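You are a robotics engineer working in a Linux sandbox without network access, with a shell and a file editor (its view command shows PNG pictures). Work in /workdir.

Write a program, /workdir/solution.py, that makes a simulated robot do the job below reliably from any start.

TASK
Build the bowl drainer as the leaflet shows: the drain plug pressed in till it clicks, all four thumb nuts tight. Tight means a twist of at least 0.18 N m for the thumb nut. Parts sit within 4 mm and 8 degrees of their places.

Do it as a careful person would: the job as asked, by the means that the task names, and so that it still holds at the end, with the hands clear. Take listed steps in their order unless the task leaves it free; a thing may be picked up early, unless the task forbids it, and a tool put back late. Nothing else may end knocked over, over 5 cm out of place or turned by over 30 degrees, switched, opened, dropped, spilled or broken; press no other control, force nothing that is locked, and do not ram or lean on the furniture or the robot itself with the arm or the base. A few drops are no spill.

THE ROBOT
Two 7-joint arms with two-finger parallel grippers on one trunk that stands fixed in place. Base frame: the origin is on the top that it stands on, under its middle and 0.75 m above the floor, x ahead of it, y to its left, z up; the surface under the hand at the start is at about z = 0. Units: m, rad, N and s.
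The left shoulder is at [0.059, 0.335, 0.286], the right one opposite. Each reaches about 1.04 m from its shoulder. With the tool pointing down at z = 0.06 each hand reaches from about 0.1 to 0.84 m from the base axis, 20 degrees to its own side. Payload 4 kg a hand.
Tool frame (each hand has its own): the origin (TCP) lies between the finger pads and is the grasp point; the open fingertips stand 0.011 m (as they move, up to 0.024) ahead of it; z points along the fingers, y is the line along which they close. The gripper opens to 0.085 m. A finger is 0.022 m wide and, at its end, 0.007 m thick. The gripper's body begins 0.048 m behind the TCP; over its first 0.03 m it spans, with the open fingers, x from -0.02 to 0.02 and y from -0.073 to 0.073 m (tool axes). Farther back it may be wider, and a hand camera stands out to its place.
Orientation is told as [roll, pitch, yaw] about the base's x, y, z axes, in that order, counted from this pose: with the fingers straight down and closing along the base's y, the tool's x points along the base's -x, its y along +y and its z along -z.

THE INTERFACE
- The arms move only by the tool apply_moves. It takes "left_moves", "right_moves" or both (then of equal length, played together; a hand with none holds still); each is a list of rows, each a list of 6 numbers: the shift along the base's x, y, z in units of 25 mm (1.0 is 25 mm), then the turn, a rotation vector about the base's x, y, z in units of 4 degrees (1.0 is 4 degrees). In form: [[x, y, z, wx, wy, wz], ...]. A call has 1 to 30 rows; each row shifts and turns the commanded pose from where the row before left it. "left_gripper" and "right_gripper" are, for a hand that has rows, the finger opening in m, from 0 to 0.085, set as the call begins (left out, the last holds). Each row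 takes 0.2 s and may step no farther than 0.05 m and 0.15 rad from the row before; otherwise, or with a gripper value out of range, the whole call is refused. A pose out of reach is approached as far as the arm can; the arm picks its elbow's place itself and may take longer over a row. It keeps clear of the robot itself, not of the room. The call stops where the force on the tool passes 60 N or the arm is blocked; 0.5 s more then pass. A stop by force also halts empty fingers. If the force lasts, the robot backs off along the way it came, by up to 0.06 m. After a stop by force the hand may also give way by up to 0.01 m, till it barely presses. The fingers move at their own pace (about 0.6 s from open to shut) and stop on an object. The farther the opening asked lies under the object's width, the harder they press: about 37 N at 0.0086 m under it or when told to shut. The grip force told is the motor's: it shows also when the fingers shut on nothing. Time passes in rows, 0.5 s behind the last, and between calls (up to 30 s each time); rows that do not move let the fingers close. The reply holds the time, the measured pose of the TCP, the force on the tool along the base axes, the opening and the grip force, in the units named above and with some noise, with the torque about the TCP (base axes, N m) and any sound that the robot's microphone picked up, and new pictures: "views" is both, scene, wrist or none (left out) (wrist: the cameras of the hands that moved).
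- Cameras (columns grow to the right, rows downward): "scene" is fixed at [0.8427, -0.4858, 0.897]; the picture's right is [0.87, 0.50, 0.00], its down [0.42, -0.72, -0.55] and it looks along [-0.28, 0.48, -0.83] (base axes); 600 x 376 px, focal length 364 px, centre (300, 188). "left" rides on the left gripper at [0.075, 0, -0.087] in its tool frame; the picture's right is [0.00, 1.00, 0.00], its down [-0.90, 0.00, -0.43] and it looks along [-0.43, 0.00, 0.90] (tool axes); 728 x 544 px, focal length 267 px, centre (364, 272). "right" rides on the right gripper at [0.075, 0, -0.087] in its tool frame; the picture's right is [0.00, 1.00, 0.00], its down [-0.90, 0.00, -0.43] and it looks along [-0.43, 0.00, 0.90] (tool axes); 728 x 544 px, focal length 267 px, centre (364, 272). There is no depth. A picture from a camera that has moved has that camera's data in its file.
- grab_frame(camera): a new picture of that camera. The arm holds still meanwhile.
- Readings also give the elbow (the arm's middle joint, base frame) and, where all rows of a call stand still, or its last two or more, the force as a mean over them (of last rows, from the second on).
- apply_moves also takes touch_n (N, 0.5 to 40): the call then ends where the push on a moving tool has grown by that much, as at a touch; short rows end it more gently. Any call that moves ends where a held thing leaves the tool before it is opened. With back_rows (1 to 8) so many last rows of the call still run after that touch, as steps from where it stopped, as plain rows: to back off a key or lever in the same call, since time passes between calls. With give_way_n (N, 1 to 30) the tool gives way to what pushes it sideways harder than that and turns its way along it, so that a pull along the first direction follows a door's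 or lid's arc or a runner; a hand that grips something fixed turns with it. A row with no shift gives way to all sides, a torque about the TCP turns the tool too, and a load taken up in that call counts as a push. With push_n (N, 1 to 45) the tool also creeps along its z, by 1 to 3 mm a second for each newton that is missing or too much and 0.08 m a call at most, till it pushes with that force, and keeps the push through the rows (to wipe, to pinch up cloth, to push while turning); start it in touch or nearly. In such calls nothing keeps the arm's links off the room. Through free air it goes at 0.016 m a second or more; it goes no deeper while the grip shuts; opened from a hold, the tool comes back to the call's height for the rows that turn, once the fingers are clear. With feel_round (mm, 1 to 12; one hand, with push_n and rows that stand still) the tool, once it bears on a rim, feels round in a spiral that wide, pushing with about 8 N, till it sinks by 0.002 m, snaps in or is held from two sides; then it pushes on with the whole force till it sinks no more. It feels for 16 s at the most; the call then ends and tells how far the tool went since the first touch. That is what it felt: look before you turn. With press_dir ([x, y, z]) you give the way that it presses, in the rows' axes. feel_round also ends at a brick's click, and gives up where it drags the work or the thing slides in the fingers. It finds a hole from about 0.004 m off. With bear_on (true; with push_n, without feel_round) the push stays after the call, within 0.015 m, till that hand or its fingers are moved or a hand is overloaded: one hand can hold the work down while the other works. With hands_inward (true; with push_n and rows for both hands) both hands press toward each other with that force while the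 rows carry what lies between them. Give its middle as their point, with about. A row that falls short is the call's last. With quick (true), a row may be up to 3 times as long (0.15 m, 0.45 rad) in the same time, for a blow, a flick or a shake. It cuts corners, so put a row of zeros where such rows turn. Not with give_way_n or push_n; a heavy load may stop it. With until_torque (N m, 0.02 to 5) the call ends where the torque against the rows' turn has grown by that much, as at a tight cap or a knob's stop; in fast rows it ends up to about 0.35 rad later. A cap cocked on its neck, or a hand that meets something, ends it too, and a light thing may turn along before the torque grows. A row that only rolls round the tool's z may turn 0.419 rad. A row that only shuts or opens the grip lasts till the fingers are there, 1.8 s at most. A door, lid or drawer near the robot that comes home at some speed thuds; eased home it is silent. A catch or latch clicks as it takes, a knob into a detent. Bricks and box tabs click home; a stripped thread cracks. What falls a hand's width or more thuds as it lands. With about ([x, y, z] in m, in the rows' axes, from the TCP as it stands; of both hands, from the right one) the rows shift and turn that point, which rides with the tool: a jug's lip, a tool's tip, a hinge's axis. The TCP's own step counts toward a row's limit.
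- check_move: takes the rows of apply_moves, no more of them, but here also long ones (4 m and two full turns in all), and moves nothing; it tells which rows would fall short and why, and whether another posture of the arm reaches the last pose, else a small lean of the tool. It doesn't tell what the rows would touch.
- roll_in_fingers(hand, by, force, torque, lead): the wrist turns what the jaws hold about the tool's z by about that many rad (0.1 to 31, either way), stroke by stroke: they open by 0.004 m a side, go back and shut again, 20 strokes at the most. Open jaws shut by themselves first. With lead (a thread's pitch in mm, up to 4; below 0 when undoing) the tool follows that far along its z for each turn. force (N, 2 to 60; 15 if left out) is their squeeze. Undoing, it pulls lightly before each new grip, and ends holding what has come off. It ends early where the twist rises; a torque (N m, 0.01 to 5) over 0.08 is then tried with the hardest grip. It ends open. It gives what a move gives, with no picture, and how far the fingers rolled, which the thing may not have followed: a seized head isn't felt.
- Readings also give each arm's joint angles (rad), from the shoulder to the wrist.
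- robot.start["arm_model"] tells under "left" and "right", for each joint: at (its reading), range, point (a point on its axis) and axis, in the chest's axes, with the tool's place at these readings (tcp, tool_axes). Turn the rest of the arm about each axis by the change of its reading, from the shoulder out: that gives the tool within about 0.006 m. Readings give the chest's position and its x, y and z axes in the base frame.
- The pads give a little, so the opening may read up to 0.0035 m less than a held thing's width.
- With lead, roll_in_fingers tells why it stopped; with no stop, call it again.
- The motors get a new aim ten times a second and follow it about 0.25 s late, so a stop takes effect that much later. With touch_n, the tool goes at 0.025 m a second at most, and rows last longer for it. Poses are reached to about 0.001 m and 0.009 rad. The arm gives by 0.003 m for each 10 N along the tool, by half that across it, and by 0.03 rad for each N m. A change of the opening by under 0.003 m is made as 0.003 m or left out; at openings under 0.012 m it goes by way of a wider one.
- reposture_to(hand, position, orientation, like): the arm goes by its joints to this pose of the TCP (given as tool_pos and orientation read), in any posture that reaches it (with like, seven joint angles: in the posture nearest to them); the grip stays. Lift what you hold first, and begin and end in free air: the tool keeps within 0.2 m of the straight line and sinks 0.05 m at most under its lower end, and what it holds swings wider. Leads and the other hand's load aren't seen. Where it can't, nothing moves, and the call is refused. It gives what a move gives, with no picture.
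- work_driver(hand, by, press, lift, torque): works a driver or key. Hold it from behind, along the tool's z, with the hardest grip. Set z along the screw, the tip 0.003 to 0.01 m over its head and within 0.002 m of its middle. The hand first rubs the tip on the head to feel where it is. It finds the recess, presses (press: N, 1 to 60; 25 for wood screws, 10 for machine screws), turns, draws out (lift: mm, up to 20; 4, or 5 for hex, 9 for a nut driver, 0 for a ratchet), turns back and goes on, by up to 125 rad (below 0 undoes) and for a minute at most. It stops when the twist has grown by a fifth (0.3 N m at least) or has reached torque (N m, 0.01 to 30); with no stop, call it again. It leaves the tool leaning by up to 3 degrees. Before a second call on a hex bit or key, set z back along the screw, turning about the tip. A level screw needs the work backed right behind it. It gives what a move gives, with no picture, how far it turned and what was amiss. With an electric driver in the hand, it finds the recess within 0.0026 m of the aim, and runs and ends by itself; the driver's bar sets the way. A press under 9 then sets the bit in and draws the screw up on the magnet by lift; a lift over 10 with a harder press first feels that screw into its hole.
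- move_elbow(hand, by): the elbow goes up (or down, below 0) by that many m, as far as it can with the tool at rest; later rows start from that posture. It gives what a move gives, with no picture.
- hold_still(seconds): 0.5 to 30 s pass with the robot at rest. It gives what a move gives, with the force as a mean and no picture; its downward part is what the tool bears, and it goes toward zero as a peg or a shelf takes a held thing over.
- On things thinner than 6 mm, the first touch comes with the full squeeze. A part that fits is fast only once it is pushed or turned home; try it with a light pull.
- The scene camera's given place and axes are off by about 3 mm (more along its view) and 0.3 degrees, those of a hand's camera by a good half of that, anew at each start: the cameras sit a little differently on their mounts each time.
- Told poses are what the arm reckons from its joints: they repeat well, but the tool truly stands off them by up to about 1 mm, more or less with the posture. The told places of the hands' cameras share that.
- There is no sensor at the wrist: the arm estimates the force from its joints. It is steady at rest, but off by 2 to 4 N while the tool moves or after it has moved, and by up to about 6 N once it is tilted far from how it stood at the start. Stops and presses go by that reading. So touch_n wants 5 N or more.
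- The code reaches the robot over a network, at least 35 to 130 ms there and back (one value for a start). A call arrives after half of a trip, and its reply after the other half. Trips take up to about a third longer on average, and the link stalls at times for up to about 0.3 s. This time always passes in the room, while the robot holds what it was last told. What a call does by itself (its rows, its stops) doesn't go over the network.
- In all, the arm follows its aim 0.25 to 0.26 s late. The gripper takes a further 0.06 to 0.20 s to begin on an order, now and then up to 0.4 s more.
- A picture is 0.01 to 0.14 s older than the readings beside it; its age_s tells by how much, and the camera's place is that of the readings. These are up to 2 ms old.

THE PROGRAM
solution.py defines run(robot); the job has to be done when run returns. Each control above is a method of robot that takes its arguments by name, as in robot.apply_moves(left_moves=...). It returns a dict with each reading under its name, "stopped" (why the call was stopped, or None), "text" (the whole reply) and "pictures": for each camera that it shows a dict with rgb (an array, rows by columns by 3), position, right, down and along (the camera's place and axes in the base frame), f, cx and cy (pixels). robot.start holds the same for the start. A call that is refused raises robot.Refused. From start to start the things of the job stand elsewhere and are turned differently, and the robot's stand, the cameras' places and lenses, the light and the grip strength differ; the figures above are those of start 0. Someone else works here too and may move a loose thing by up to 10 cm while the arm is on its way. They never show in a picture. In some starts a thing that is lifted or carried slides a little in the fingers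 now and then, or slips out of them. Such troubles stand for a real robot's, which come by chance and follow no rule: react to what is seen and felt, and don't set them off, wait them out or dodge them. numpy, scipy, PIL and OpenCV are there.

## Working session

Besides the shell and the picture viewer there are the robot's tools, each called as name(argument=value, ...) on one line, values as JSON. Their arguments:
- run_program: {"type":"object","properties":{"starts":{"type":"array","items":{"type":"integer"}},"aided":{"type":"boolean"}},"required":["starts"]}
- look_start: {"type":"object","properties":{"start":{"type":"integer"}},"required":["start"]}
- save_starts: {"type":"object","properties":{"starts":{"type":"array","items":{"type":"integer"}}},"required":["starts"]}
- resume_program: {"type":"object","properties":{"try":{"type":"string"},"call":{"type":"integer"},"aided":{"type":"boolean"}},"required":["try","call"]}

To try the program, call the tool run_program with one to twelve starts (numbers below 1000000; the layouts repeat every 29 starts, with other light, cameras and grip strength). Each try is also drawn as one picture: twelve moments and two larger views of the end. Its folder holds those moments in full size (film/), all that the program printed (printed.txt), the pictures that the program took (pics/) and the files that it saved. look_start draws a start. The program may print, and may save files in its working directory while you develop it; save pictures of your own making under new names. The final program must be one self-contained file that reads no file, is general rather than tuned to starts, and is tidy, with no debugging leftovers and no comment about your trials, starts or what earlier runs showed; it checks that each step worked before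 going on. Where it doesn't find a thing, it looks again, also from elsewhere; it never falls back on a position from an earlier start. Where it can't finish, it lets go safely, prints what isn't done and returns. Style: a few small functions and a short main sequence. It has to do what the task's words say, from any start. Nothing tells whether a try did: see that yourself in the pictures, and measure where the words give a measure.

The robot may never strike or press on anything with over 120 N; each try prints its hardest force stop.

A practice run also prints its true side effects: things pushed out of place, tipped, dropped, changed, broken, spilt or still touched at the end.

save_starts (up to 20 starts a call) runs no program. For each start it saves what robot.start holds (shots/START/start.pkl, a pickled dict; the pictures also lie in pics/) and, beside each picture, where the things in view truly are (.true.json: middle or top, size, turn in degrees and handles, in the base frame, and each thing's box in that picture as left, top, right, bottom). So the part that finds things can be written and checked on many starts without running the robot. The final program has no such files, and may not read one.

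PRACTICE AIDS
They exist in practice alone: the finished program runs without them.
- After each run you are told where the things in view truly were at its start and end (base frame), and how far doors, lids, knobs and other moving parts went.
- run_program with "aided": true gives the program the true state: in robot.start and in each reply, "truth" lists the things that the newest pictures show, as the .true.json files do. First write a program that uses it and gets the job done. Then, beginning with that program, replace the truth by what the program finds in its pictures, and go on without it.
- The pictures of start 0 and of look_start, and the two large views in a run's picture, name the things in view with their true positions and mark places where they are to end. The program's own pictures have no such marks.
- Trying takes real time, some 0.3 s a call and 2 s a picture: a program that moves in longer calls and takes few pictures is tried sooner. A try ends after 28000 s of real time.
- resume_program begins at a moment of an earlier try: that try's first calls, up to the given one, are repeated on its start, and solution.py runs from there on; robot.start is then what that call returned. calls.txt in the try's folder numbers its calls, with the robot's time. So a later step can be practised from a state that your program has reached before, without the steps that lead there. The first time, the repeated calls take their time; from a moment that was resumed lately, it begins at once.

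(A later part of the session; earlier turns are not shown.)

```bash
cd /workdir; cat src/d_*.py src/e_*.py src/f_*.py
```

```text
# ---------------------------------------------------------------- seeing

CAMERA = pose((0.0751, 0, -0.0873), np.array([[0, -0.90251, -0.43067], [1, 0, 0], [0, -0.43067, 0.90251]]))
SWELL = 0.5  # px by which blur and glare may make an outline look wider or narrower


def told_place(picture):
    axes = np.column_stack([picture["right"], picture["down"], picture["along"]])
    return pose(picture["position"], Rotation.from_matrix(axes).as_matrix())


def tealness(colours):
    return np.clip((colours[..., 1] - colours[..., 0]) / (colours[..., 1] + 8) * 4 - 0.8, 0, 1)


class View:
    """One picture, with the camera's place and the parts of it that the own hand leaves free."""

    def __init__(self, picture, frame, tool=None, gap=None):
        self.frame, self.back, self.tool = frame, inverse(frame), tool
        self.focal, self.centre = picture["f"], np.array([picture["cx"], picture["cy"]]) - 0.5
        self.image = cv2.GaussianBlur(np.asarray(picture["rgb"], np.float32), (0, 0), 0.6)
        self.size = np.array(self.image.shape[1::-1])
        self.free = np.zeros(self.image.shape[:2], np.uint8)
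        self.free[2:-2, 2:-2] = 1
        if tool is not None:
            self.free = self.without([(gripper(round(gap / MM)), tool)], 2)

    def project(self, points):
        local = carry(self.back, points)
        depth = np.maximum(local[..., 2], 0.005)
        return local[..., :2] / depth[..., None] * self.focal + self.centre, depth

    def without(self, bodies, margin):
        """The free part of the picture, less what these placed shapes cover."""
        free = self.free.copy()
        for shape, place in bodies:
            for _, corners, _ in shape.solids:
                outline = cv2.convexHull(self.project(carry(place, corners))[0].round().astype(np.int32))
                cv2.fillConvexPoly(free, outline, 0)
                cv2.polylines(free, [outline], True, 0, 2 * margin)
        return free

    def shows(self, shape, place):
        """The share of a shape that lies in the free part of the picture."""
        return self.pick(self.free, self.project(carry(place, shape.points[::7]))[0]).mean()

    def pick(self, table, pixels):
        """The table's entries at these pixels; those outside the picture get its border's."""
        spots = np.clip(pixels + 0.5, 0, self.size - 1).astype(np.int32)
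        return table[spots[..., 1], spots[..., 0]]

    def sample(self, pixels):
        return cv2.remap(self.image, pixels.astype(np.float32), None, cv2.INTER_LINEAR, borderMode=cv2.BORDER_REPLICATE)

    def edges(self, shape, place, others=(), most=400):
        """The edge points of a shape that this picture would show."""
        eye = self.frame[:3, 3]
        own_eye = carry(inverse(place), eye)
        rays = unit(own_eye - shape.points)
        left, right = (shape.left * rays).sum(1), (shape.right * rays).sum(1)
        rim = left * right < 0
        shown = np.flatnonzero(rim | shape.sharp & (np.minimum(left, right) > 0.12))
        pixels, _ = self.project(carry(place, shape.points[shown]))
        shown = shown[self.pick(self.free, pixels) > 0]
        shown = shown[np.unique(np.linspace(0, len(shown) - 1, min(len(shown), int(1.5 * most))).astype(int))]
        shown = shown[~shape.hides(shape.points[shown], own_eye)]
        for other, where in in_the_way(others, carry(place, shape.middle), shape.radius, eye):
            back = inverse(where)
            shown = shown[~other.hides(carry(back @ place, shape.points[shown]), carry(back, eye))]
        return Edges(self, shape, place, shown, rim[shown])


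def in_the_way(bodies, middle, radius, eye):
    """Those placed shapes that may stand between a ball and the eye."""
    for shape, place in bodies:
        offset, ray = carry(place, shape.middle) - middle, eye - middle
        if np.linalg.norm(offset - np.clip(offset @ ray / (ray @ ray), 0, 1) * ray) < radius + shape.radius:
            yield shape, place


class Edges:
    """Edge points in one picture, with the way out of the shape across each."""

    def __init__(self, view, shape, place, shown, rim):
        points, along, colour = shape.points[shown], shape.along[shown], shape.colour[shown]
        outward = np.where((colour == HOLE)[:, None], np.cross(along, shape.left[shown]),
                           shape.left[shown] + shape.right[shown])
        self.view, self.colour, self.rim = view, colour, rim
        self.points = carry(place, points)
        self.pixels, self.depth = view.project(self.points)
        step = view.project(carry(place, points + along * MM))[0] - self.pixels
        out = view.project(carry(place, points + outward * 0.1 * MM))[0] - self.pixels
        self.tangent = unit(step)
        self.normal = self.tangent[:, ::-1] * [1, -1]
        self.normal *= np.where((self.normal * out).sum(1, keepdims=True) < 0, -1, 1)
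        self.weight = np.clip(np.linalg.norm(step, axis=1) * self.depth / (view.focal * MM), 0, 1)
        self.weight *= np.where(rim | (colour == HOLE), 1.0, 0.5) * shape.worth[shown]

    def slopes(self, about):
        """How far each point moves across its edge (px) with a shift, and a turn about a point."""
        frame = self.view.frame
        lean = (self.normal * (self.pixels - self.view.centre)).sum(1, keepdims=True)
        shift = (self.view.focal * self.normal @ frame[:3, :2].T - lean * frame[:3, 2]) / self.depth[:, None]
        return np.hstack([shift, np.cross(self.points - about, shift)])

    def contrast(self, reach):
        """The picture's contrast across each edge, at whole pixels from -reach to reach."""
        line = self.pixels[:, None] + np.arange(-reach - 1, reach + 2)[:, None] * self.normal[:, None]
        colours = sum(self.view.sample(line + side * self.tangent[:, None]) for side in (-1.2, 0, 1.2)) / 3
        fall = colours[:, :-2] - colours[:, 2:]
        strength = np.sqrt((fall ** 2).mean(2))
        wrong = np.where((self.colour == HOLE)[:, None], fall.sum(2) > 0,
                         (self.rim & (self.colour == TEAL))[:, None] & (fall[..., 1] - fall[..., 0] < 0.5))
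        level = 2.0 + 0.035 * colours[:, 1:-1].mean(2)
        return np.where(wrong, 0.15, 1) * strength / level * self.view.pick(self.view.free, line[:, 1:-1])

    def painted(self):
        """Whether the picture has the shape's colour just inside each point of its outline."""
        inner, outer = self.view.sample(self.pixels[:, None] + np.array([[-2.0], [2.5]]) * self.normal[:, None]).swapaxes(0, 1)
        ratio, teal = (inner.mean(1) + 4) / (outer.mean(1) + 4), tealness(inner) > 0.2
        return ~self.rim | np.select([self.colour == TEAL, self.colour == LIGHT, self.colour == DARK],
                                     [teal, (ratio > 0.5) & ~teal, (ratio < 1.2) & ~teal], True)

    def match(self, reach):
        """The offset (px) of the picture's edge that best goes with each point, and the trust in it."""
        span = int(np.ceil(2 * reach)) + 1
        contrast = self.contrast(span)
        before, here, after = contrast[:, :-2], contrast[:, 1:-1], contrast[:, 2:]
        offsets = np.arange(1 - span, span) + 0.5 * (after - before) / np.maximum(2 * here - before - after, 1e-6)
        trust = np.where((here >= before) & (here > after), here ** 2 / (here ** 2 + 1.5 ** 2), 0)
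        trust *= np.exp(-0.5 * (offsets / reach) ** 2)
        best = np.arange(len(trust)), trust.argmax(1)
        return np.where(trust[best] > 0, offsets[best], 0), trust[best]


def nudged(place, change, about):
    return shifted(turned(place, change[3:], about), change[:3])


def spread(shift, turn, frame=None):
    """A matrix whose columns are the likely errors of a pose: mm and degrees, in a frame's axes."""
    sizes = np.diag(np.r_[np.broadcast_to(shift, 3) * MM, np.radians(np.broadcast_to(turn, 3))])
    return sizes if frame is None else np.kron(np.eye(2), frame[:3, :3]) @ sizes


def best_change(sets, about, errors, rng):
    """Searches the changes of a pose, in units of its likely errors, for the best lie on the pictures' edges."""
    slopes = np.vstack([edges.slopes(about) for edges in sets]) @ errors
    weight = np.concatenate([edges.weight for edges in sets]).astype(np.float32)
    reach = int(np.clip(3 * np.median(np.linalg.norm(slopes, axis=1)), 4, 40))
    contrast = np.vstack([edges.contrast(reach) for edges in sets])
    worth = (contrast ** 2 / (contrast ** 2 + 2.5 ** 2)).astype(np.float32)
    worth = np.pad(worth, ((0, 0), (1, 1)), constant_values=worth.mean())
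    rows = np.arange(len(worth)) * worth.shape[1]
    tries = rng.normal(size=(1200, 6))
    for size in (0.4, 0.2, 0.1, 0.05, 0):
        table = cv2.GaussianBlur(worth, (0, 1), max(0.3, size * reach / 6), borderType=cv2.BORDER_REPLICATE).ravel()
        spots = np.clip((tries @ slopes.T).astype(np.float32) + (reach + 1.5), 0, 2 * reach + 2).astype(np.int32)
        score = table[spots + rows] @ weight / weight.sum() - 0.002 * (tries ** 2).sum(1)
        best = tries[np.argsort(-score)[:20]]
        tries = np.vstack([best, np.repeat(best, 20, 0) + size * rng.normal(size=(400, 6))])
    return best[0]


def quality_of(fitted):
    return fitted[1]


def fit(shape, guess, views, errors, others=(), search=True, about=None):
    """The pose near a guess in which a shape's edges lie on those of the pictures, and how well they do."""
    place, total, rng, quality = guess, np.zeros(6), np.random.default_rng(0), 0.0
    about = carry(guess, shape.middle) if about is None else about
    for reach in [0, 0][:2 * search] + [2.0, 1.5, 1.2, 1.0]:
        most = (500 if reach else 250) // len(views) + 30
        sets = [edges for edges in (view.edges(shape, place, others, most) for view in views) if len(edges.rim)]
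        if sum(len(edges.rim) for edges in sets) < 12:
            return place, 0.0
        if reach:
            slopes = np.vstack([np.c_[edges.slopes(about) @ errors, SWELL * edges.rim] for edges in sets])
            weight = np.concatenate([edges.weight for edges in sets])
            offsets, trust = np.hstack([edges.match(reach) for edges in sets])
            quality = trust * np.concatenate([edges.painted() for edges in sets]) @ weight / weight.sum()
            weighted = slopes.T * trust * weight * min(1.0, 100 / weight.sum()) * 2
            total += np.linalg.solve(weighted @ slopes + np.eye(7), weighted @ offsets - np.r_[total, 0])[:6]
        else:
            size = 0.35 if total.any() else 1.0
            total += size * best_change(sets, about, errors * size, rng)
        place = nudged(guess, errors @ total, about)
    return place, quality


# ---------------------------------------------------------------- finding things

class Evidence:
    """What several pictures show at each height over a patch of the table, laid out as maps."""

    def __init__(self, views, known, frame, size, cell=2 * MM):
        self.views = [(view, view.without(known, 1)) for view in views]
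        self.frame, self.cell, self.levels = frame, cell, {}
        self.counts = np.round(np.array(size) / cell).astype(int)
        self.corner = -np.array(size) / 2

    def level(self, height):
        """Maps at a height (mm): edges facing eight ways, then teal, bright and dark."""
        if height not in self.levels:
            maps, weights = np.zeros((11, *self.counts[::-1]), np.float32), 0.15
            grid = np.array([[self.cell, 0, self.corner[0]], [0, self.cell, self.corner[1]], [0, 0, height * MM], [0, 0, 1]])
            for view, unknown in self.views:
                lens = np.array([[view.focal, 0, view.centre[0]], [0, view.focal, view.centre[1]], [0, 0, 1]])
                warp = lens @ (view.back @ self.frame)[:3] @ grid
                depth = warp[2] @ np.stack(np.broadcast_arrays(*np.ogrid[:self.counts[1], :self.counts[0]][::-1], 1), 1)
                image, free = (cv2.warpPerspective(source, warp, tuple(self.counts), flags=cv2.WARP_INVERSE_MAP | cv2.INTER_LINEAR)
                               for source in (view.image, unknown))
                weight = (free * (depth > 0.03) / (0.5 + (depth / 0.4) ** 2)).astype(np.float32)
                maps += weight * self.features(image)
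                weights = weights + weight
            self.levels[height] = (maps / weights * 255).astype(np.uint8)
        return self.levels[height]

    @staticmethod
    def features(image):
        grey = image @ np.float32([0.45, 0.35, 0.2])
        dx, dy = (cv2.Sobel(grey, cv2.CV_32F, *way) / (4 * (2 + 0.035 * grey)) for way in ((1, 0), (0, 1)))
        power = dx * dx + dy * dy + 1e-6
        strength = 1 / (power + 2.0 ** 2) / power ** 2
        maps = []
        for way in np.arange(8) * np.pi / 8:
            across = (np.float32(np.cos(way)) * dx + np.float32(np.sin(way)) * dy) ** 2
            maps.append(across * across * across * strength)
        ratio = (grey + 3) / (cv2.blur(grey, (25, 25)) + 3)
        return np.array(maps + [tealness(image), np.clip(ratio * 2 - 1.2, 0, 1), np.clip(2.2 - ratio * 2.2, 0, 1)])

    def candidates(self, shape, rest, turn, count, allowed=None):
        """The likeliest poses of a shape that lies as in rest, turned about the vertical by up to turn."""
        points, ways, tops, colours = template(shape, rest)
        step = min(np.radians(15), 2.2 * self.cell / np.linalg.norm(points[:, :2], axis=1).max())
        margin = int(np.abs(points[:, :2]).max() * 1.5 / self.cell) + 2
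        heights = (np.round(np.r_[points[:, 2], tops[:, 2]] / (4 * MM)) * 4 + 2).astype(int)
        padded = {h: np.pad(self.level(h), ((0, 0), (margin, margin), (margin, margin))) for h in set(heights)}
        best, best_yaw = np.zeros(self.counts[::-1], np.uint16), np.zeros(self.counts[::-1], np.float32)
        for yaw in np.linspace(0, turn, int(np.ceil(turn / step)), endpoint=False):
            cells = np.round(carry(flat(yaw=yaw), np.vstack([points, tops]))[:, :2] / self.cell).astype(int) + margin
            layers = np.r_[np.round((ways + yaw) / (np.pi / 8)).astype(int) % 8, 8 + colours]
            score = np.zeros_like(best)
            for (x, y), height, layer in zip(cells, heights, layers):
                score += padded[height][layer, y:y + best.shape[0], x:x + best.shape[1]]
            best_yaw[score > best] = yaw
            best = np.maximum(best, score)
        if allowed:
            rows, columns = np.indices(best.shape)
            best *= allowed(carry(self.frame, np.dstack([self.corner + np.dstack([columns, rows]) * self.cell, 0 * rows])))
        rows, columns = np.nonzero(best == cv2.dilate(best, np.ones((9, 9), np.uint8)))
        order = np.argsort(-best[rows, columns].astype(int))[:count]
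        return [(best[y, x] / 255 / len(heights),
                 self.frame @ flat(*(self.corner + np.array([x, y]) * self.cell), 0, best_yaw[y, x]) @ rest)
                for y, x in zip(rows[order], columns[order])]


def template(shape, rest, count=48):
    """A shape from above: edge points with the ways they face, and points on its top with their colours."""
    eye = carry(inverse(rest), UP * 10)
    left, right = (shape.left @ rest[2, :3]), (shape.right @ rest[2, :3])
    along = shape.along @ rest[:3, :3].T
    good = (np.maximum(left, right) > 0.1) & ((np.minimum(left, right) < 0.1) | shape.sharp) & (np.abs(along[:, 2]) < 0.8)
    good &= ~shape.hides(shape.points, eye) & (shape.colour != STEEL)
    shares = np.cumsum(shape.worth * good)
    chosen = np.searchsorted(shares, (np.arange(count) + 0.5) / count * shares[-1])
    points = carry(rest, shape.points[chosen])
    inside = shape.points[chosen] - 2.5 * MM * np.where((left < right)[chosen, None], shape.left[chosen], shape.right[chosen])
    painted = np.flatnonzero((shape.colour[chosen] == shape.solids[0][2]) & (shape.clearance(inside) < 0.5 * MM))[::2]
    tops = carry(rest, inside[painted])
    colours = np.full(len(tops), {TEAL: 0, LIGHT: 1, DARK: 2}[shape.solids[0][2]])
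    return points, np.arctan2(along[chosen, 1], along[chosen, 0]) + np.pi / 2, tops, colours



# ---------------------------------------------------------------- the kinds of parts

X, Y = np.eye(3)[:2]
MAT = 6 * MM
Hold = collections.namedtuple("Hold", "tool width opening cost")


def holds(centre, closing, width, opening, leans, depths, cost=0.0):
    """Tool poses on an upright part (mm): leaning about the closing line, the tips so far past a point."""
    for lean, depth, side in itertools.product(sorted({*leans, *(-np.array(leans))}), depths, (1, -1)):
        ahead = rot(closing * np.radians(lean)) @ unit(closing * closing[2] - UP)
        origin = np.array(centre) * MM + ahead * (depth * MM - finger_tip(width * MM))
        tool = pose(origin, np.column_stack([np.cross(side * closing, ahead), side * closing, ahead]))
        foot_hidden = max(0.0, 0.3 - angle((tool @ CAMERA)[:3, 3], UP)) * 10
        yield Hold(tool, width * MM, opening * MM, cost + foot_hidden + abs(abs(lean) - leans[0]) / 20 + (depths[0] - depth) / 4)


class Kind:
    """A kind of part: its shape, how often that repeats round its axis, how it can lie and how it can be held."""

    def __init__(self, name, shape, repeats, leans, entry=0, fitting=(), righting=(), roll=0.0):
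        self.name, self.shape, self.repeats, self.entry = name, shape, repeats, entry * MM
        self.twins = [flat(yaw=2 * np.pi * k / repeats) for k in range(repeats)]
        self.holds = self.distinct(itertools.chain(*fitting))
        self.all_holds = self.holds + self.distinct(itertools.chain(*righting))
        self.rests = []
        for lean in leans:
            turn = pose(rotation=rot(Y * np.radians(lean)) @ rot(UP * roll))
            x, y, _ = carry(turn, shape.middle)
            self.rests.append(shifted(turn, (-x, -y, MAT - carry(turn, shape.corners)[:, 2].min())))

    def distinct(self, ways):
        kept = []
        for hold in ways:
            if all(hold.opening != other.opening or np.abs(self.twins @ hold.tool - other.tool).max((1, 2)).min() > 1e-6 for other in kept):
                kept.append(hold)
        return kept

    def levelled(self, place):
        """The nearest pose in which the part lies on level ground."""
        rest = min(self.rests, key=lambda rest: abs(rest[2, 2] - place[2, 2]))
        now = max((place[:3, :3] @ (rest @ twin)[2, :3] for twin in self.twins), key=lambda up: up[2])
        return turned(place, unit(np.cross(now, UP)) * angle(now, UP), carry(place, self.shape.middle))

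    def lookalikes(self, place):
        """Other ways of lying on the same spot that look much like this one."""
        if self in (LEG, HOLDER):
            return [place @ pose(UP * self.shape.solids[0][1][:, 2].max(), np.diag([1.0, -1.0, -1.0]))]
        x, y, _ = carry(place, self.shape.middle)
        if self is RAIL:
            return [flat(x, y, 0, np.arctan2(-place[0, 1], place[1, 1])) @ rest for rest in self.rests]
        ways = [(0, 0), (0, np.pi / 8), (-1, 0)] + [(-2, yaw) for yaw in np.arange(8) * np.pi / 4]
        return [flat(x, y, 0, yaw) @ self.rests[k] for k, yaw in ways] if self in (PLUG, NUT) else []

    def oddness(self, place):
        """How much better a fit has to be where the part is tipped, or lies on its side or on its head."""
        tipped, on_head = 0.03 * (twist(place, self.levelled(place)) > 0.04), 0.13 if self is HOLDER else 0.08
        return tipped + (0.0 if self is LEG or place[2, 2] > 0.5 else 0.02 if place[2, 2] > -0.5 else on_head)


FLATS, PLATE = rot(UP * np.pi / 8) @ Y, unit(Y - X)
TRAY = Kind("drip tray", tray(), 1, [0])
HOOP = Kind("wire hoop", hoop(), 2, [0, 94], 9,
            [holds((0, 0, 7.5), X, 13.9, 30, (0, 10, 20), (5, 3, 1)), holds((0, 0, 7.5), X, 13.9, 22, (0, 10), (5, 3), 1)],
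            [holds((0, 0, 8), Y, 71.8, 85, (45, 30, 60), (7, 4, 1, -2))])
PLUG = Kind("drain plug", plug(), 8, [0, 93.6, 180], 8,
            [holds((0, 0, 15), Y, 28.6, 42, (0, 15, 30, 45, 60), (4, 2, -1))],
            [holds((0, 0, 15), Y, 28.6, 42, (135, 90), (4, 2))])
HOLDER = Kind("spoon holder", holder(), 4, [0, 90, 180], 12,
              [holds((0, 0, 58), Y, 51.6, 70, (0, 15, 30, 45, 60), (10,))],
              [holds((0, 0, 35), Y, 51.6, 70, (45, 90, 135), (10,))])
DIVIDER = Kind("cross divider", divider(), 4, [0, 90], 67,
               [holds((12, 12, 75), PLATE, 3, 16, (0, 15), (5, 3))],
               [holds((13.5, 13.5, 55), PLATE, 3, 16, (45, 30, 60), (7, 4))])
LEG = Kind("rack leg", leg(), 4, [90], 24,
           [holds((0, 0, height), Y, 13, opening, (45, 35, 55), (-1, -3), cost)
            for height, opening, cost in ((85, 30, 0), (100, 30, 0.5), (85, 20, 1.5), (105, 20, 2))],
           [holds((0, 0, height), Y, 13, 22, (90,), (3,)) for height in (20, 60, 100)])
SHELF = Kind("wire shelf", shelf(), 2, [0], 34,
             [holds((x, y, 7), X, 47, 62, (0, 10, 20), (5, 3.5, 2), (x + abs(y)) / 15) for x in (0, 22) for y in (0, -20, 20)])
RAIL = Kind("side rail", rail(), 2, [0, 90], 23,
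            [holds((0, y, 6.5), X, 14.5, opening, (0, 15, 30), (4, 2, 0, -2), cost)
             for y, opening, cost in ((0, 30, 0), (25, 30, 1.7), (0, 22, 1.5), (25, 22, 3))],
            [holds((0, y, 6.5), rot(Y * cant) @ X, 16.5, 25, (0, 20), (3, 1, -1, -2), 1 + 5 * cant) for y in (0, -30, 30) for cant in (0.2, 0.36)])
NUT = Kind("thumb nut", nut(), 8, [0, 40, 90, 180], 9,
           [holds((0, 0, 10), FLATS, 25.2, 40, (0,), (4.5, 3, 1.5))],
           [holds((0, 0, 10), FLATS, 25.2, 40, (25, 45, 65, 90, 135), (4, 1.5, -1))], np.pi / 8)
KIT = {TRAY: 1, SHELF: 1, HOLDER: 1, HOOP: 3, LEG: 4, RAIL: 2, NUT: 4, DIVIDER: 1, PLUG: 1}


def seats(spots, height):
    return [flat(x * MM, y * MM, height * MM) for x, y in spots]


LEAFLET_STEPS = [(HOOP, seats(RIBS, 6)), (PLUG, seats([DRAIN], 10)), (HOLDER, seats([POCKET], 6)),
                 (DIVIDER, seats([POCKET], 9)), (LEG, seats(SOCKETS, 6)), (SHELF, seats([(-35, 0)], 127.2)),
                 (RAIL, seats([(70, 0), (-140, 0)], 138.4)), (NUT, seats(SOCKETS, 151.3))]
```

```bash
cd /workdir; cat src/g_*.py src/h_*.py
```

```text
# ---------------------------------------------------------------- the arms

WRIST, MARKS = wrist(), finger_marks()
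DOWN = np.diag([-1.0, 1.0, -1.0])
OPEN = 0.085
HIGH = 0.36  # m: a hand at this height is over everything on the table


class Trouble(Exception):
    """A step did not go as planned and has to be begun again."""


class Stuck(Exception):
    """The job cannot be finished."""


def plumb(position, tool):
    """The pose at a position with the fingers straight down, turned like the tool."""
    return pose(position, rot(UP * heading(tool[:3, :3] @ DOWN)) @ DOWN)


def backed_off(tool):
    """The pose from which the fingers slide onto a part that they take aslant, one under the other."""
    return shifted(tool, -tool[:3, 2] * 0.05 * abs(tool[2, 1]))


def between(first, second, step, rolls=0):
    """Tool poses from the first (left out) to the second, with so many whole rolls on the way."""
    swing = unit(np.cross(first[:3, 2], second[:3, 2])) * angle(first[:3, 2], second[:3, 2])
    roll = heading((rot(swing) @ first[:3, :3]).T @ second[:3, :3]) + 2 * np.pi * rolls
    turn = np.hypot(np.linalg.norm(swing), roll)
    count = int(np.ceil(max(apart(first, second) / step, turn / min(0.14, 8 * step), 0.1)))
    return [pose(first[:3, 3] + share * (second - first)[:3, 3], rot(swing * share) @ first[:3, :3] @ rot(UP * roll * share))
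            for share in np.arange(1, count + 1) / count]


class Arm:
    """One arm with its gripper and camera.

    load is the part that it carries, source where that came from and grip the opening on it. In the tool's
    frame, gripped is the part's pose as it was taken, held as it was last seen, and level the bench's lie then.
    ledge holds points along the leaflet's top, over which the upper arm has to pass.
    """

    def __init__(self, robot, side):
        self.robot, self.side, self.shunned, self.clicks, self.ledge = robot, side, [], 0, None
        self.load = self.source = self.grip = self.gripped = self.held = self.level = None
        model, start = robot.start["arm_model"][side], robot.start
        points, axes, tool_axes = (np.array(model[key]) for key in ("point", "axis", "tool_axes"))
        self.shoulder = points[1] + start["chest position"]
        self.upper, self.fore = (np.linalg.norm(points[k + 2] - points[k]) for k in (1, 3))
        self.hand = np.linalg.norm(points[5] - model["tcp"])
        hinge = tool_axes @ np.cross(points[5] - points[3], tool_axes[2])
        self.spin = -np.sign(axes[6] @ tool_axes[2])
        self.roll_zero = model["at"][6] - self.spin * np.arctan2(hinge[1], hinge[0])
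        self.parking = pose(self.shoulder * [1, 1, 0] + [0.35, 0.28 * np.sign(self.shoulder[1]), HIGH], DOWN)
        self.mount = self.calibrate(start["pictures"][side])
        self.note(start)

    @staticmethod
    def calibrate(picture):
        """The camera's true place on the hand, from where the open fingers stand in its picture."""
        marks, quality = fit(MARKS, np.eye(4), [View(picture, CAMERA)], spread(2.5, 0.15), about=CAMERA[:3, 3])
        return inverse(marks) @ CAMERA if quality > 0.6 else CAMERA

    def note(self, reply):
        """Takes this arm's readings, and its picture if there is one, from a reply; gives the reason for a stop."""
        self.gap, self.joints, self.elbow = (reply[f"{self.side}_{name}"] for name in ("finger_gap", "joint angles", "elbow"))
        turn = Rotation.from_euler("xyz", reply[self.side + "_orientation"]).as_matrix() @ DOWN
        picture, stopped = reply.get("pictures", {}).get(self.side), reply.get("stopped") or ""
        self.tool = pose(reply[self.side + "_tool_pos"], told_place(picture)[:3, :3] @ CAMERA[:3, :3].T if picture else turn)
        self.view = picture and View(picture, self.tool @ self.mount, self.tool, self.gap)
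        self.clicks += any(sound in reply.get("text", "") for sound in ("click", "snap"))
        if self.load and ("left the tool" in stopped or self.gap < max(self.grip - 6 * MM, self.grip / 3)):
            thing, self.load = self.load, None
            thing.lose(self.tool[:3, 3])
            raise Trouble(f"the {thing.kind.name} slipped out of the fingers")
        return stopped

    def load_up(self, thing, hold):
        """Takes note of a part that the fingers have just closed on; they have centred it and set it square."""
        miss = inverse(self.tool) @ thing.place @ hold.tool
        self.gripped = self.held = pose(miss[:3, 3] * [1, 0, 1], rot(Y * rotvec(miss))) @ inverse(hold.tool)
        self.load, self.source, self.grip, thing.place, thing.views = thing, thing.place, self.gap, None, []
        self.level = inverse(self.tool) @ plumb(UP, self.tool)

    def bodies(self, tool):
        """The shapes that ride along with the tool."""
        if self.load:
            return [(gripper(round(self.gap / MM)), tool), (WRIST, tool), (self.load.shape, tool @ self.held)]
        return [(gripper(85), shifted(tool, tool[:3, 2] * 0.013)), (WRIST, tool)]

    def links(self, tool):
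        """With the elbow up: the upper arm and the forearm, as vectors."""
        reach = tool[:3, 3] - self.hand * tool[:3, 2] - self.shoulder
        distance = np.sqrt(reach @ reach)
        way = reach / distance
        along = min(1.0, max(-1.0, (self.upper ** 2 - self.fore ** 2 + distance ** 2) / (2 * distance * self.upper)))
        upper = self.upper * (way * along + (UP - way * way[2]) * np.sqrt((1 - along ** 2) / (1.0001 - way[2] ** 2)))
        return upper, reach - upper

    def posture(self, tool):
        """With the elbow up: the wrist's distance from the shoulder, its bend, and the last joint's angle."""
        upper, fore = self.links(tool)
        x, y, z = fore @ tool[:3, :3]
        roll = self.roll_zero + self.spin * np.arctan2(-x, y)
        return np.linalg.norm(upper + fore), np.arctan2(np.hypot(x, y), z), (roll + np.pi) % (2 * np.pi) - np.pi

    def leeway(self, tool):
        """How far the upper arm's axis stays from the leaflet."""
        if self.ledge is None:
            return np.inf
        way, points = self.links(tool)[0] / self.upper, self.ledge - self.shoulder
        return np.linalg.norm(points - np.clip(points @ way, 0.05, self.upper)[:, None] * way, axis=1).min()

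    def strain(self, tool):
        """How awkward a pose is for this arm; infinite where it is out of reach."""
        distance, bend, roll = self.posture(tool)
        fits = 0.26 < distance < 0.715 and 0.2 < bend < 1.92 and abs(roll) < 2.9 and tool[2, 2] < -0.4
        leeway = self.leeway(tool) if fits else 0
        if leeway < 0.073:
            return np.inf
        return (max(0, distance - 0.66) / 0.03 + max(0, 0.33 - distance) / 0.04 + max(0, 0.095 - leeway) / 0.006
                + max(0, bend - 1.7) / 0.1 + max(0, 0.55 - bend) / 0.1 + max(0, abs(roll) - 2.6) / 0.2 + abs(roll) / 20
                + sum(4 for other in self.shunned if apart(tool, other) < 0.02 and twist(tool, other) < 0.15))

    def within_reach(self, tool):
        reach = tool[:3, 3] - self.hand * tool[:3, 2] - self.shoulder
        over = np.linalg.norm(reach[:2]) - np.sqrt(max(0.718 ** 2 - reach[2] ** 2, 0.01))
        return shifted(tool, -max(over, 0) * unit(reach * [1, 1, 0]))

    def sweep(self, first, second):
        """The poses from one to another, rolling the way round that the last joint allows."""
        rolls = [self.posture(tool)[2] for tool in [self.tool, first] + between(first, second, 0.04)]
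        whole = self.spin * np.round(np.unwrap([self.joints[6]] + rolls)[-1] / (2 * np.pi))
        return [self.within_reach(tool) for tool in [first] + between(first, second, 0.04, whole)]

    def follow(self, path, gap=None, look=False, rest=0, **feeling):
        """Moves through the poses and then stands for some rows; tells whether what it was to feel for ended that."""
        rows = [np.r_[(b - a)[:3, 3] / 0.025, np.degrees(rotvec(b[:3, :3] @ a[:3, :3].T)) / 4].tolist()
                for a, b in zip([self.tool] + path, path)] + [[0.0] * 6] * (rest + look)
        options = {} if gap is None else {self.side + "_gripper": float(np.clip(gap, 0, OPEN))}
        for first in range(0, len(rows), 30):
            if look and first + 30 >= len(rows):
                options["views"] = "wrist"
            stopped = self.note(self.robot.apply_moves(**{self.side + "_moves": rows[first:first + 30]}, **options, **feeling))
            if stopped and (not feeling or "blocked" in stopped):
                self.shunned += [self.tool] + path[-1:]
                raise Trouble(f"the {self.side} arm was stopped: {stopped}")
            if stopped:
                return True
        return False

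    def go(self, *goals, step=0.015, **options):
        """Moves in straight lines through the goals."""
        return self.follow([tool for a, b in zip((self.tool,) + goals, goals) for tool in between(a, b, step)], **options)

    def press(self, force, rows, **options):
        """Pushes straight down with a force."""
        return self.follow([], rest=rows, push_n=force, press_dir=[0, 0, -1], **options)

    def roll_room(self, way):
        """How far the last joint can still roll the tool, forwards (1) or backwards (-1)."""
        return 2.8 + way * self.spin * self.joints[6]

    def roll(self, start, turn, **options):
        """Sets the fingers, goes to a pose close by and there rolls about the tool's own axis."""
        turns = np.linspace(0, turn, int(abs(turn) / 0.41) + 2)[1:]
        return self.follow([self.tool] + between(self.tool, start, 5 * MM) + [start @ flat(yaw=yaw) for yaw in turns], **options)

    def repose(self, goal):
        """Goes to a pose by the joints, with the elbow up, if there is a way."""
        x, y, _ = sum(self.links(goal))
        like = [float(np.arctan2(y, x)), 0.5, 0.0, 1.3, 0.0, 1.3, float(self.posture(goal)[2])]
        turn = Rotation.from_matrix(goal[:3, :3] @ DOWN).as_euler("xyz").tolist()
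        with contextlib.suppress(self.robot.Refused):
            self.note(self.robot.reposture_to(hand=self.side, position=goal[:3, 3].tolist(), orientation=turn, like=like))

    def lift_elbow(self):
        """Brings the elbow back up where it has sagged to one side."""
        sag = self.shoulder + self.links(self.tool)[0] - self.elbow
        if np.linalg.norm(sag) > 0.06:
            with contextlib.suppress(self.robot.Refused):
                self.note(self.robot.move_elbow(hand=self.side, by=float(max(sag[2], 0) + 0.01)))

    def at(self, goal, distance=5 * MM, turn=0.05):
        return apart(self.tool, goal) < distance and twist(self.tool, goal) < turn


# ---------------------------------------------------------------- the bench and what lies on it

MAT_SHAPE = mat()
LEAFLET = Shape().solid([(x, y, z) for x in (-222, 222) for y, z in ((-12, 0), (142, 272), (168, 272), (240, 0))], DARK).done(10)
LEAFLET_TOP = [(x, 0.152, 0.264) for x in np.linspace(-0.21, 0.21, 15)]
DRAWINGS = [(-155, 48, 55, 50), (-25, 55, 80, 65), (125, 50, 130, 68), (-152, 128, 80, 40), (-50, 125, 65, 40), (50, 130, 60, 50),
            (150, 128, 60, 45), (-155, 218, 80, 40), (-50, 218, 85, 45), (50, 220, 80, 45), (152, 220, 60, 45), (-98, 290, 210, 20)]


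class Thing:
    """A part of the kit: where it is (None if that is not known), the pictures of it there, and its seat on the tray."""

    def __init__(self, kind):
        self.kind, self.shape, self.views = kind, kind.shape, []
        self.place = self.seat = self.lost_at = None

    @property
    def middle(self):
        return carry(self.place, self.shape.middle)

    def lose(self, near):
        self.place, self.seat, self.lost_at, self.views = None, None, near * [1, 1, 0], []


def distance(shape, place, other, where):
    """About how far two placed shapes are apart, if they are near each other."""
    least = 0.05
    for solid, body, frame in ((shape, other, inverse(place) @ where), (other, shape, inverse(where) @ place)):
        points = carry(frame, body.probes)
        points = points[((points > solid.low - 0.02) & (points < solid.high + 0.02)).all(1)]
        if len(points):
            least = min(least, solid.clearance(points).min())
    return least


def best_views(shape, place, views):
    """Those three of the pictures that show a placed shape best."""
    middle, shares = carry(place, shape.middle), {view: view.shows(shape, place) for view in views}
    return sorted((view for view in views if shares[view] > 0.35),
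                  key=lambda view: np.linalg.norm(view.frame[:3, 3] - middle) / view.focal / shares[view])[:3]


class Bench:
    """The mat, the leaflet behind it and the parts of the kit, as far as they have been seen."""

    def __init__(self):
        self.things = [Thing(kind) for kind, count in KIT.items() for _ in range(count)]
        self.tray, self.mat, self.leaflet = self.things[0], None, None

    def bodies(self, *but):
        return [(thing.shape, thing.place) for thing in self.things if thing.place is not None and thing not in but]

    def obstacles(self, *but):
        return self.bodies(*but) + ([] if self.leaflet is None else [(LEAFLET, self.leaflet)])

    def missing(self, kind):
        return [thing for thing in self.things if thing.kind is kind and thing.place is None]

    def loose(self, kind):
        return [thing for thing in self.things if thing.kind is kind and thing.place is not None and thing.seat is None]

    def empty_seats(self, kind, seats):
        taken = [thing.seat for thing in self.things if thing.kind is kind and thing.seat is not None]
        return [seat for seat in seats if all(apart(seat, other) > MM for other in taken)]

    def move_tray(self, place):
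        self.tray.place = place
        for thing in self.things:
            if thing.seat is not None:
                thing.place = place @ thing.seat

    def floor(self, points):
        """The height of the mat or the table under these points."""
        return MAT * (np.abs(carry(inverse(self.mat), points)[..., :2]) < MAT_SHAPE.high[:2]).all(-1)

    def on_table(self, points):
        """Whether a part could lie at these points: on the table, before or beside the leaflet."""
        x, y, _ = np.moveaxis(carry(inverse(self.leaflet), points), -1, 0)
        return (carry(inverse(self.mat), points)[..., 1] > -0.215) & ((y < 0) | (np.abs(x) > 0.22))

    def grounded(self, shape, place, others=()):
        """The pose, raised or lowered till the shape touches what is under it."""
        points = carry(place, shape.probes)
        under = self.floor(points)
        for other, where in others:
            under = np.maximum(under, other.top_under(points, where))
        return shifted(place, UP * (under - points[:, 2]).max())

    def settled(self, shape, place, others=()):
        """The pose into which the shape would tip from this one."""
        def height(trial):
            return carry(trial, shape.middle)[2]
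        place, step = self.grounded(shape, place, others), np.radians(6)
        for _ in range(12):
            best = min((self.grounded(shape, turned(place, rot(UP * k * np.pi / 2) @ self.mat[:3, 0] * step,
                                                    carry(place, shape.middle)), others) for k in range(4)), key=height)
            place, step = (best, step) if height(best) < height(place) - 0.02 * MM else (place, step / 3)
            if step < 0.01:
                break
        return place

    def clearance(self, bodies, but=()):
        """The least distance of these placed shapes from the leaflet and the parts."""
        least = 0.05
        for (shape, place), (other, where) in itertools.product(bodies, self.obstacles(*but)):
            if np.linalg.norm(carry(place, shape.middle) - carry(where, other.middle)) < shape.radius + other.radius + 0.01:
                least = min(least, distance(shape, place, other, where))
        return least

    def headroom(self, bodies):
        """The least height of these placed shapes over the mat or the table."""
        points = np.vstack([carry(place, shape.corners) for shape, place in bodies])
        edge = np.max([self.floor(points + side * self.mat[:3, k] * 2 * MM) for k in (0, 1) for side in (-1, 1)], 0)
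        return (points[:, 2] - edge).min()

    def roofed(self, bodies, but):
        """Whether something stands over these placed shapes, so that they cannot come straight down."""
        points = np.vstack([carry(place, shape.probes) for shape, place in bodies])
        return any((shape.top_under(points, place, 4 * MM) > points[:, 2] + 0.01).any()
                   for shape, place in self.bodies(*but) if place[2, 3] > 0.05)

    def crowding(self, hold, place, but):
        """How little room the hand has at a hold on a part in this place; infinite where it has none."""
        tool = place @ hold.tool
        ahead = tool[:3, 2] * (finger_tip(hold.width) - finger_tip(hold.opening))
        hand = [(gripper(round(hold.opening / MM)), shifted(tool, ahead)), (WRIST, tool)]
        below = self.headroom(hand) / MM
        beside = self.clearance(hand, but) / MM if below > 0.3 and not self.roofed(hand, but) else -np.inf
        return max(0, 2 - below) + max(0, 4 - beside) ** 2 / 5 if beside > -3 else np.inf

    def clear_height(self, arm, tools):
        """The height at which the hand and its load pass over everything at these poses."""
        margin = 18 * MM
        points = np.vstack([carry(place, shape.probes[::2]) for tool in tools for shape, place in arm.bodies(at_height(tool, 0))])
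        height = MAT + margin - points[:, 2].min()
        for shape, place in self.obstacles():
            corners = carry(place, shape.corners)
            low, high = corners.min(0) - 1.5 * margin, corners.max(0) + 1.5 * margin
            near = points[((points[:, :2] > low[:2]) & (points[:, :2] < high[:2])).all(1) & (points[:, 2] + height < high[2])]
            if len(near):
                height = max(height, (np.minimum(shape.top_under(near, place, margin), high[2]) - near[:, 2]).max())
        return height

    def free_spots(self, shape):
        """Places on the mat that have room round them, the roomiest near its middle first."""
        grid = carry(self.mat, [(x, y, 0) for x in np.arange(-0.36, 0.37, 0.02) for y in np.arange(-0.12, 0.13, 0.02)])
        room = np.min([other.clearance(carry(inverse(where), grid + UP * 0.012)) for other, where in self.obstacles()], 0)
        worth = np.minimum(room - shape.radius, 0.05) - 0.08 * np.linalg.norm(grid - self.mat[:3, 3], axis=1)
        spots = []
        for k in np.argsort(-worth):
            if room[k] > min(shape.radius, 0.03) and all(np.linalg.norm(grid[k] - spot) > 0.05 for spot in spots):
                spots.append(grid[k])
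        return spots

    def find_mat(self, views):
        """Finds the mat; its y axis points to the leaflet, on the robot's side."""
        guesses = Evidence(views, [], flat(0.55), (0.9, 1.2), 4 * MM).candidates(MAT_SHAPE, np.eye(4), np.pi, 3)
        place, quality = max((fit(MAT_SHAPE, guess, views, spread((8, 8, 0), (0, 0, 1))) for _, guess in guesses), key=quality_of)
        if quality > 0.4:
            self.mat = place @ flat(yaw=np.pi * (place[:3, 1] @ place[:3, 3] > 0))

    def find_leaflet(self, views):
        """Finds the leaflet, which leans behind the mat, by the lay-out of its drawings."""
        x, y = np.meshgrid(np.arange(-450, 451, 5), np.arange(5, 306, 5))
        pattern = sum((np.abs(x - a) <= w / 2) & (np.abs(y - b) <= h / 2) for a, b, w, h in DRAWINGS)[:, 48:-48].astype(np.float32)
        sheet, fits = np.dstack([x, y, 0 * x]) @ rot(X * np.pi / 3).T * MM, []
        for back, yaw in itertools.product(np.arange(0.165, 0.25, 0.007), np.radians(np.arange(-12, 13, 3))):
            frame, ink = self.mat @ flat(0, back, 0, yaw), 0
            for view in views:
                pixels = view.project(carry(frame, sheet))[0]
                grey, free = np.log(view.sample(pixels)[..., 0] + 10), view.pick(view.free, pixels).astype(np.float32)
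                ink += free * np.clip(cv2.blur(grey * free, (15, 15)) / (cv2.blur(free, (15, 15)) + 0.01) - grey, -0.2, 0.2)
            score = cv2.matchTemplate(ink, pattern - cv2.blur(pattern, (15, 15)), cv2.TM_CCOEFF_NORMED)[0]
            fits.append((frame @ flat((score.argmax() - 48) * 5 * MM), score.max()))
        self.leaflet = max(fits, key=quality_of)[0]

    def measure(self, thing, guess, views):
        """The best fit of a loose part near a guess: lying level in some way, or tipped over an edge."""
        kind, shape, others, views = thing.kind, thing.shape, self.bodies(thing), best_views(thing.shape, guess, views)
        if not views:
            return guess, 0.0
        props = [body for body in others if distance(shape, guess, *body) < 6 * MM]
        turn = min(np.degrees(4 * MM / shape.radius), 12)

        def level_fit(start):
            start = self.grounded(shape, start, [body for body in props if body[0] is TRAY.shape])
            place, quality = fit(shape, start, views, spread((4, 4, 0.4), (0.3, 0.3, turn)), others)
            return place, quality - kind.oddness(place)

        def or_tipped(level, *starts):
            fits, tried = [level], [level[0]]
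            if kind is not TRAY and (props or self.at_edge(shape, level[0])):
                for start in [*starts] + [self.settled(shape, shifted(level[0], side * 6 * MM * self.mat[:3, k]), props)
                                          for k in (0, 1) for side in (-1, 1)]:
                    if all(twist(start, other) > 0.07 or abs(start[2, 3] - other[2, 3]) > 3 * MM for other in tried):
                        tried.append(start)
                        place, quality = fit(shape, start, views, spread((4, 4, 1.5), turn), others)
                        floating = min(apart(place, self.grounded(shape, place, under)) for under in (props, []))
                        fits.append((place, quality - kind.oddness(place) - 0.01 - 10 * max(0, floating - 2 * MM)))
                        if twist(place, kind.levelled(place)) < 0.15:
                            fits.append(level_fit(kind.levelled(place)))
            return max(fits, key=quality_of)

        def backing(fitted):
            earlier = [fit(shape, fitted[0], [view], spread(2, 3), others)[1] - kind.oddness(fitted[0]) for view in thing.views]
            return fitted[1] + sum(earlier) + 0.01 * (1 + len(earlier)) * (fitted is first)

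        first = or_tipped(level_fit(kind.levelled(guess)), guess)
        rivals = [first] + [level_fit(start) for start in kind.lookalikes(first[0]) if first[1] > 0.2]
        close = [rival for rival in rivals if rival[1] > max(map(quality_of, rivals)) - 0.12]
        best = max(close, key=backing) if len(close) > 1 else close[0]
        return first if best is first else or_tipped(best)

    def measure_tray(self, guess, views, doubt, load=()):
        """The best fit of the tray near a guess, with the fitted parts riding on it."""
        riders = [(thing.shape, guess @ thing.seat) for thing in self.things if thing.seat is not None]
        return fit(TRAY.shape, guess, views, spread((doubt, doubt, 0.6), (0.15, 0.15, 0.3 * doubt)), [*riders, *load])

    def at_edge(self, shape, place):
        """Whether the mat's edge runs under the shape or close by it."""
        points = carry(place, shape.corners)
        return np.ptp([self.floor(points + side * 3 * MM * self.mat[:3, k]) for k in (0, 1) for side in (-1, 1)]) > 0

    def find(self, kind, views, frame, size, least):
        """Looks in a patch of the bench for the parts of this kind whose place is not known."""
        missing, shape = self.missing(kind), kind.shape
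        if not missing:
            return
        evidence, guesses, fits = Evidence(views, self.bodies(), frame, size), [], []
        for rest in kind.rests:
            turn = 2 * np.pi / (kind.repeats if abs(rest[2, 2]) > 0.999 else 1)
            for score, guess in evidence.candidates(shape, rest, turn, len(missing) + 8, self.on_table):
                guesses.append((score - 0.12 * (self.clearance([(shape, guess)], [self.tray]) < -2 * MM), guess))
        guesses.sort(key=lambda guess: -guess[0])
        for score, guess in guesses:
            known = any(quality > 0.7 and np.linalg.norm(carry(guess, shape.middle) - carry(place, shape.middle)) < 0.012 for place, quality in fits)
            if not known and score > 0.55 * guesses[0][0] and len(fits) < 2 * len(missing) + 2 * len(kind.rests):
                fits.append(self.measure(missing[0], guess, views))
        log("find", kind.name, [(round(float(q), 2), (carry(p, kind.shape.middle) / MM).round().astype(int).tolist(), round(np.degrees(angle(p[:3, 2], UP)))) for (p, q) in fits if q > 0.3])
        for place, quality in sorted(fits, key=quality_of, reverse=True):
            if missing and quality > least and self.clearance([(shape, place)]) > -2.5 * MM:
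                thing = missing.pop()
                thing.place, thing.views = place, best_views(shape, place, views)

    def find_near(self, kind, views, spot, least):
        self.find(kind, views, flat(*spot), np.full(2, 0.24 + 2 * kind.shape.radius), least)
```

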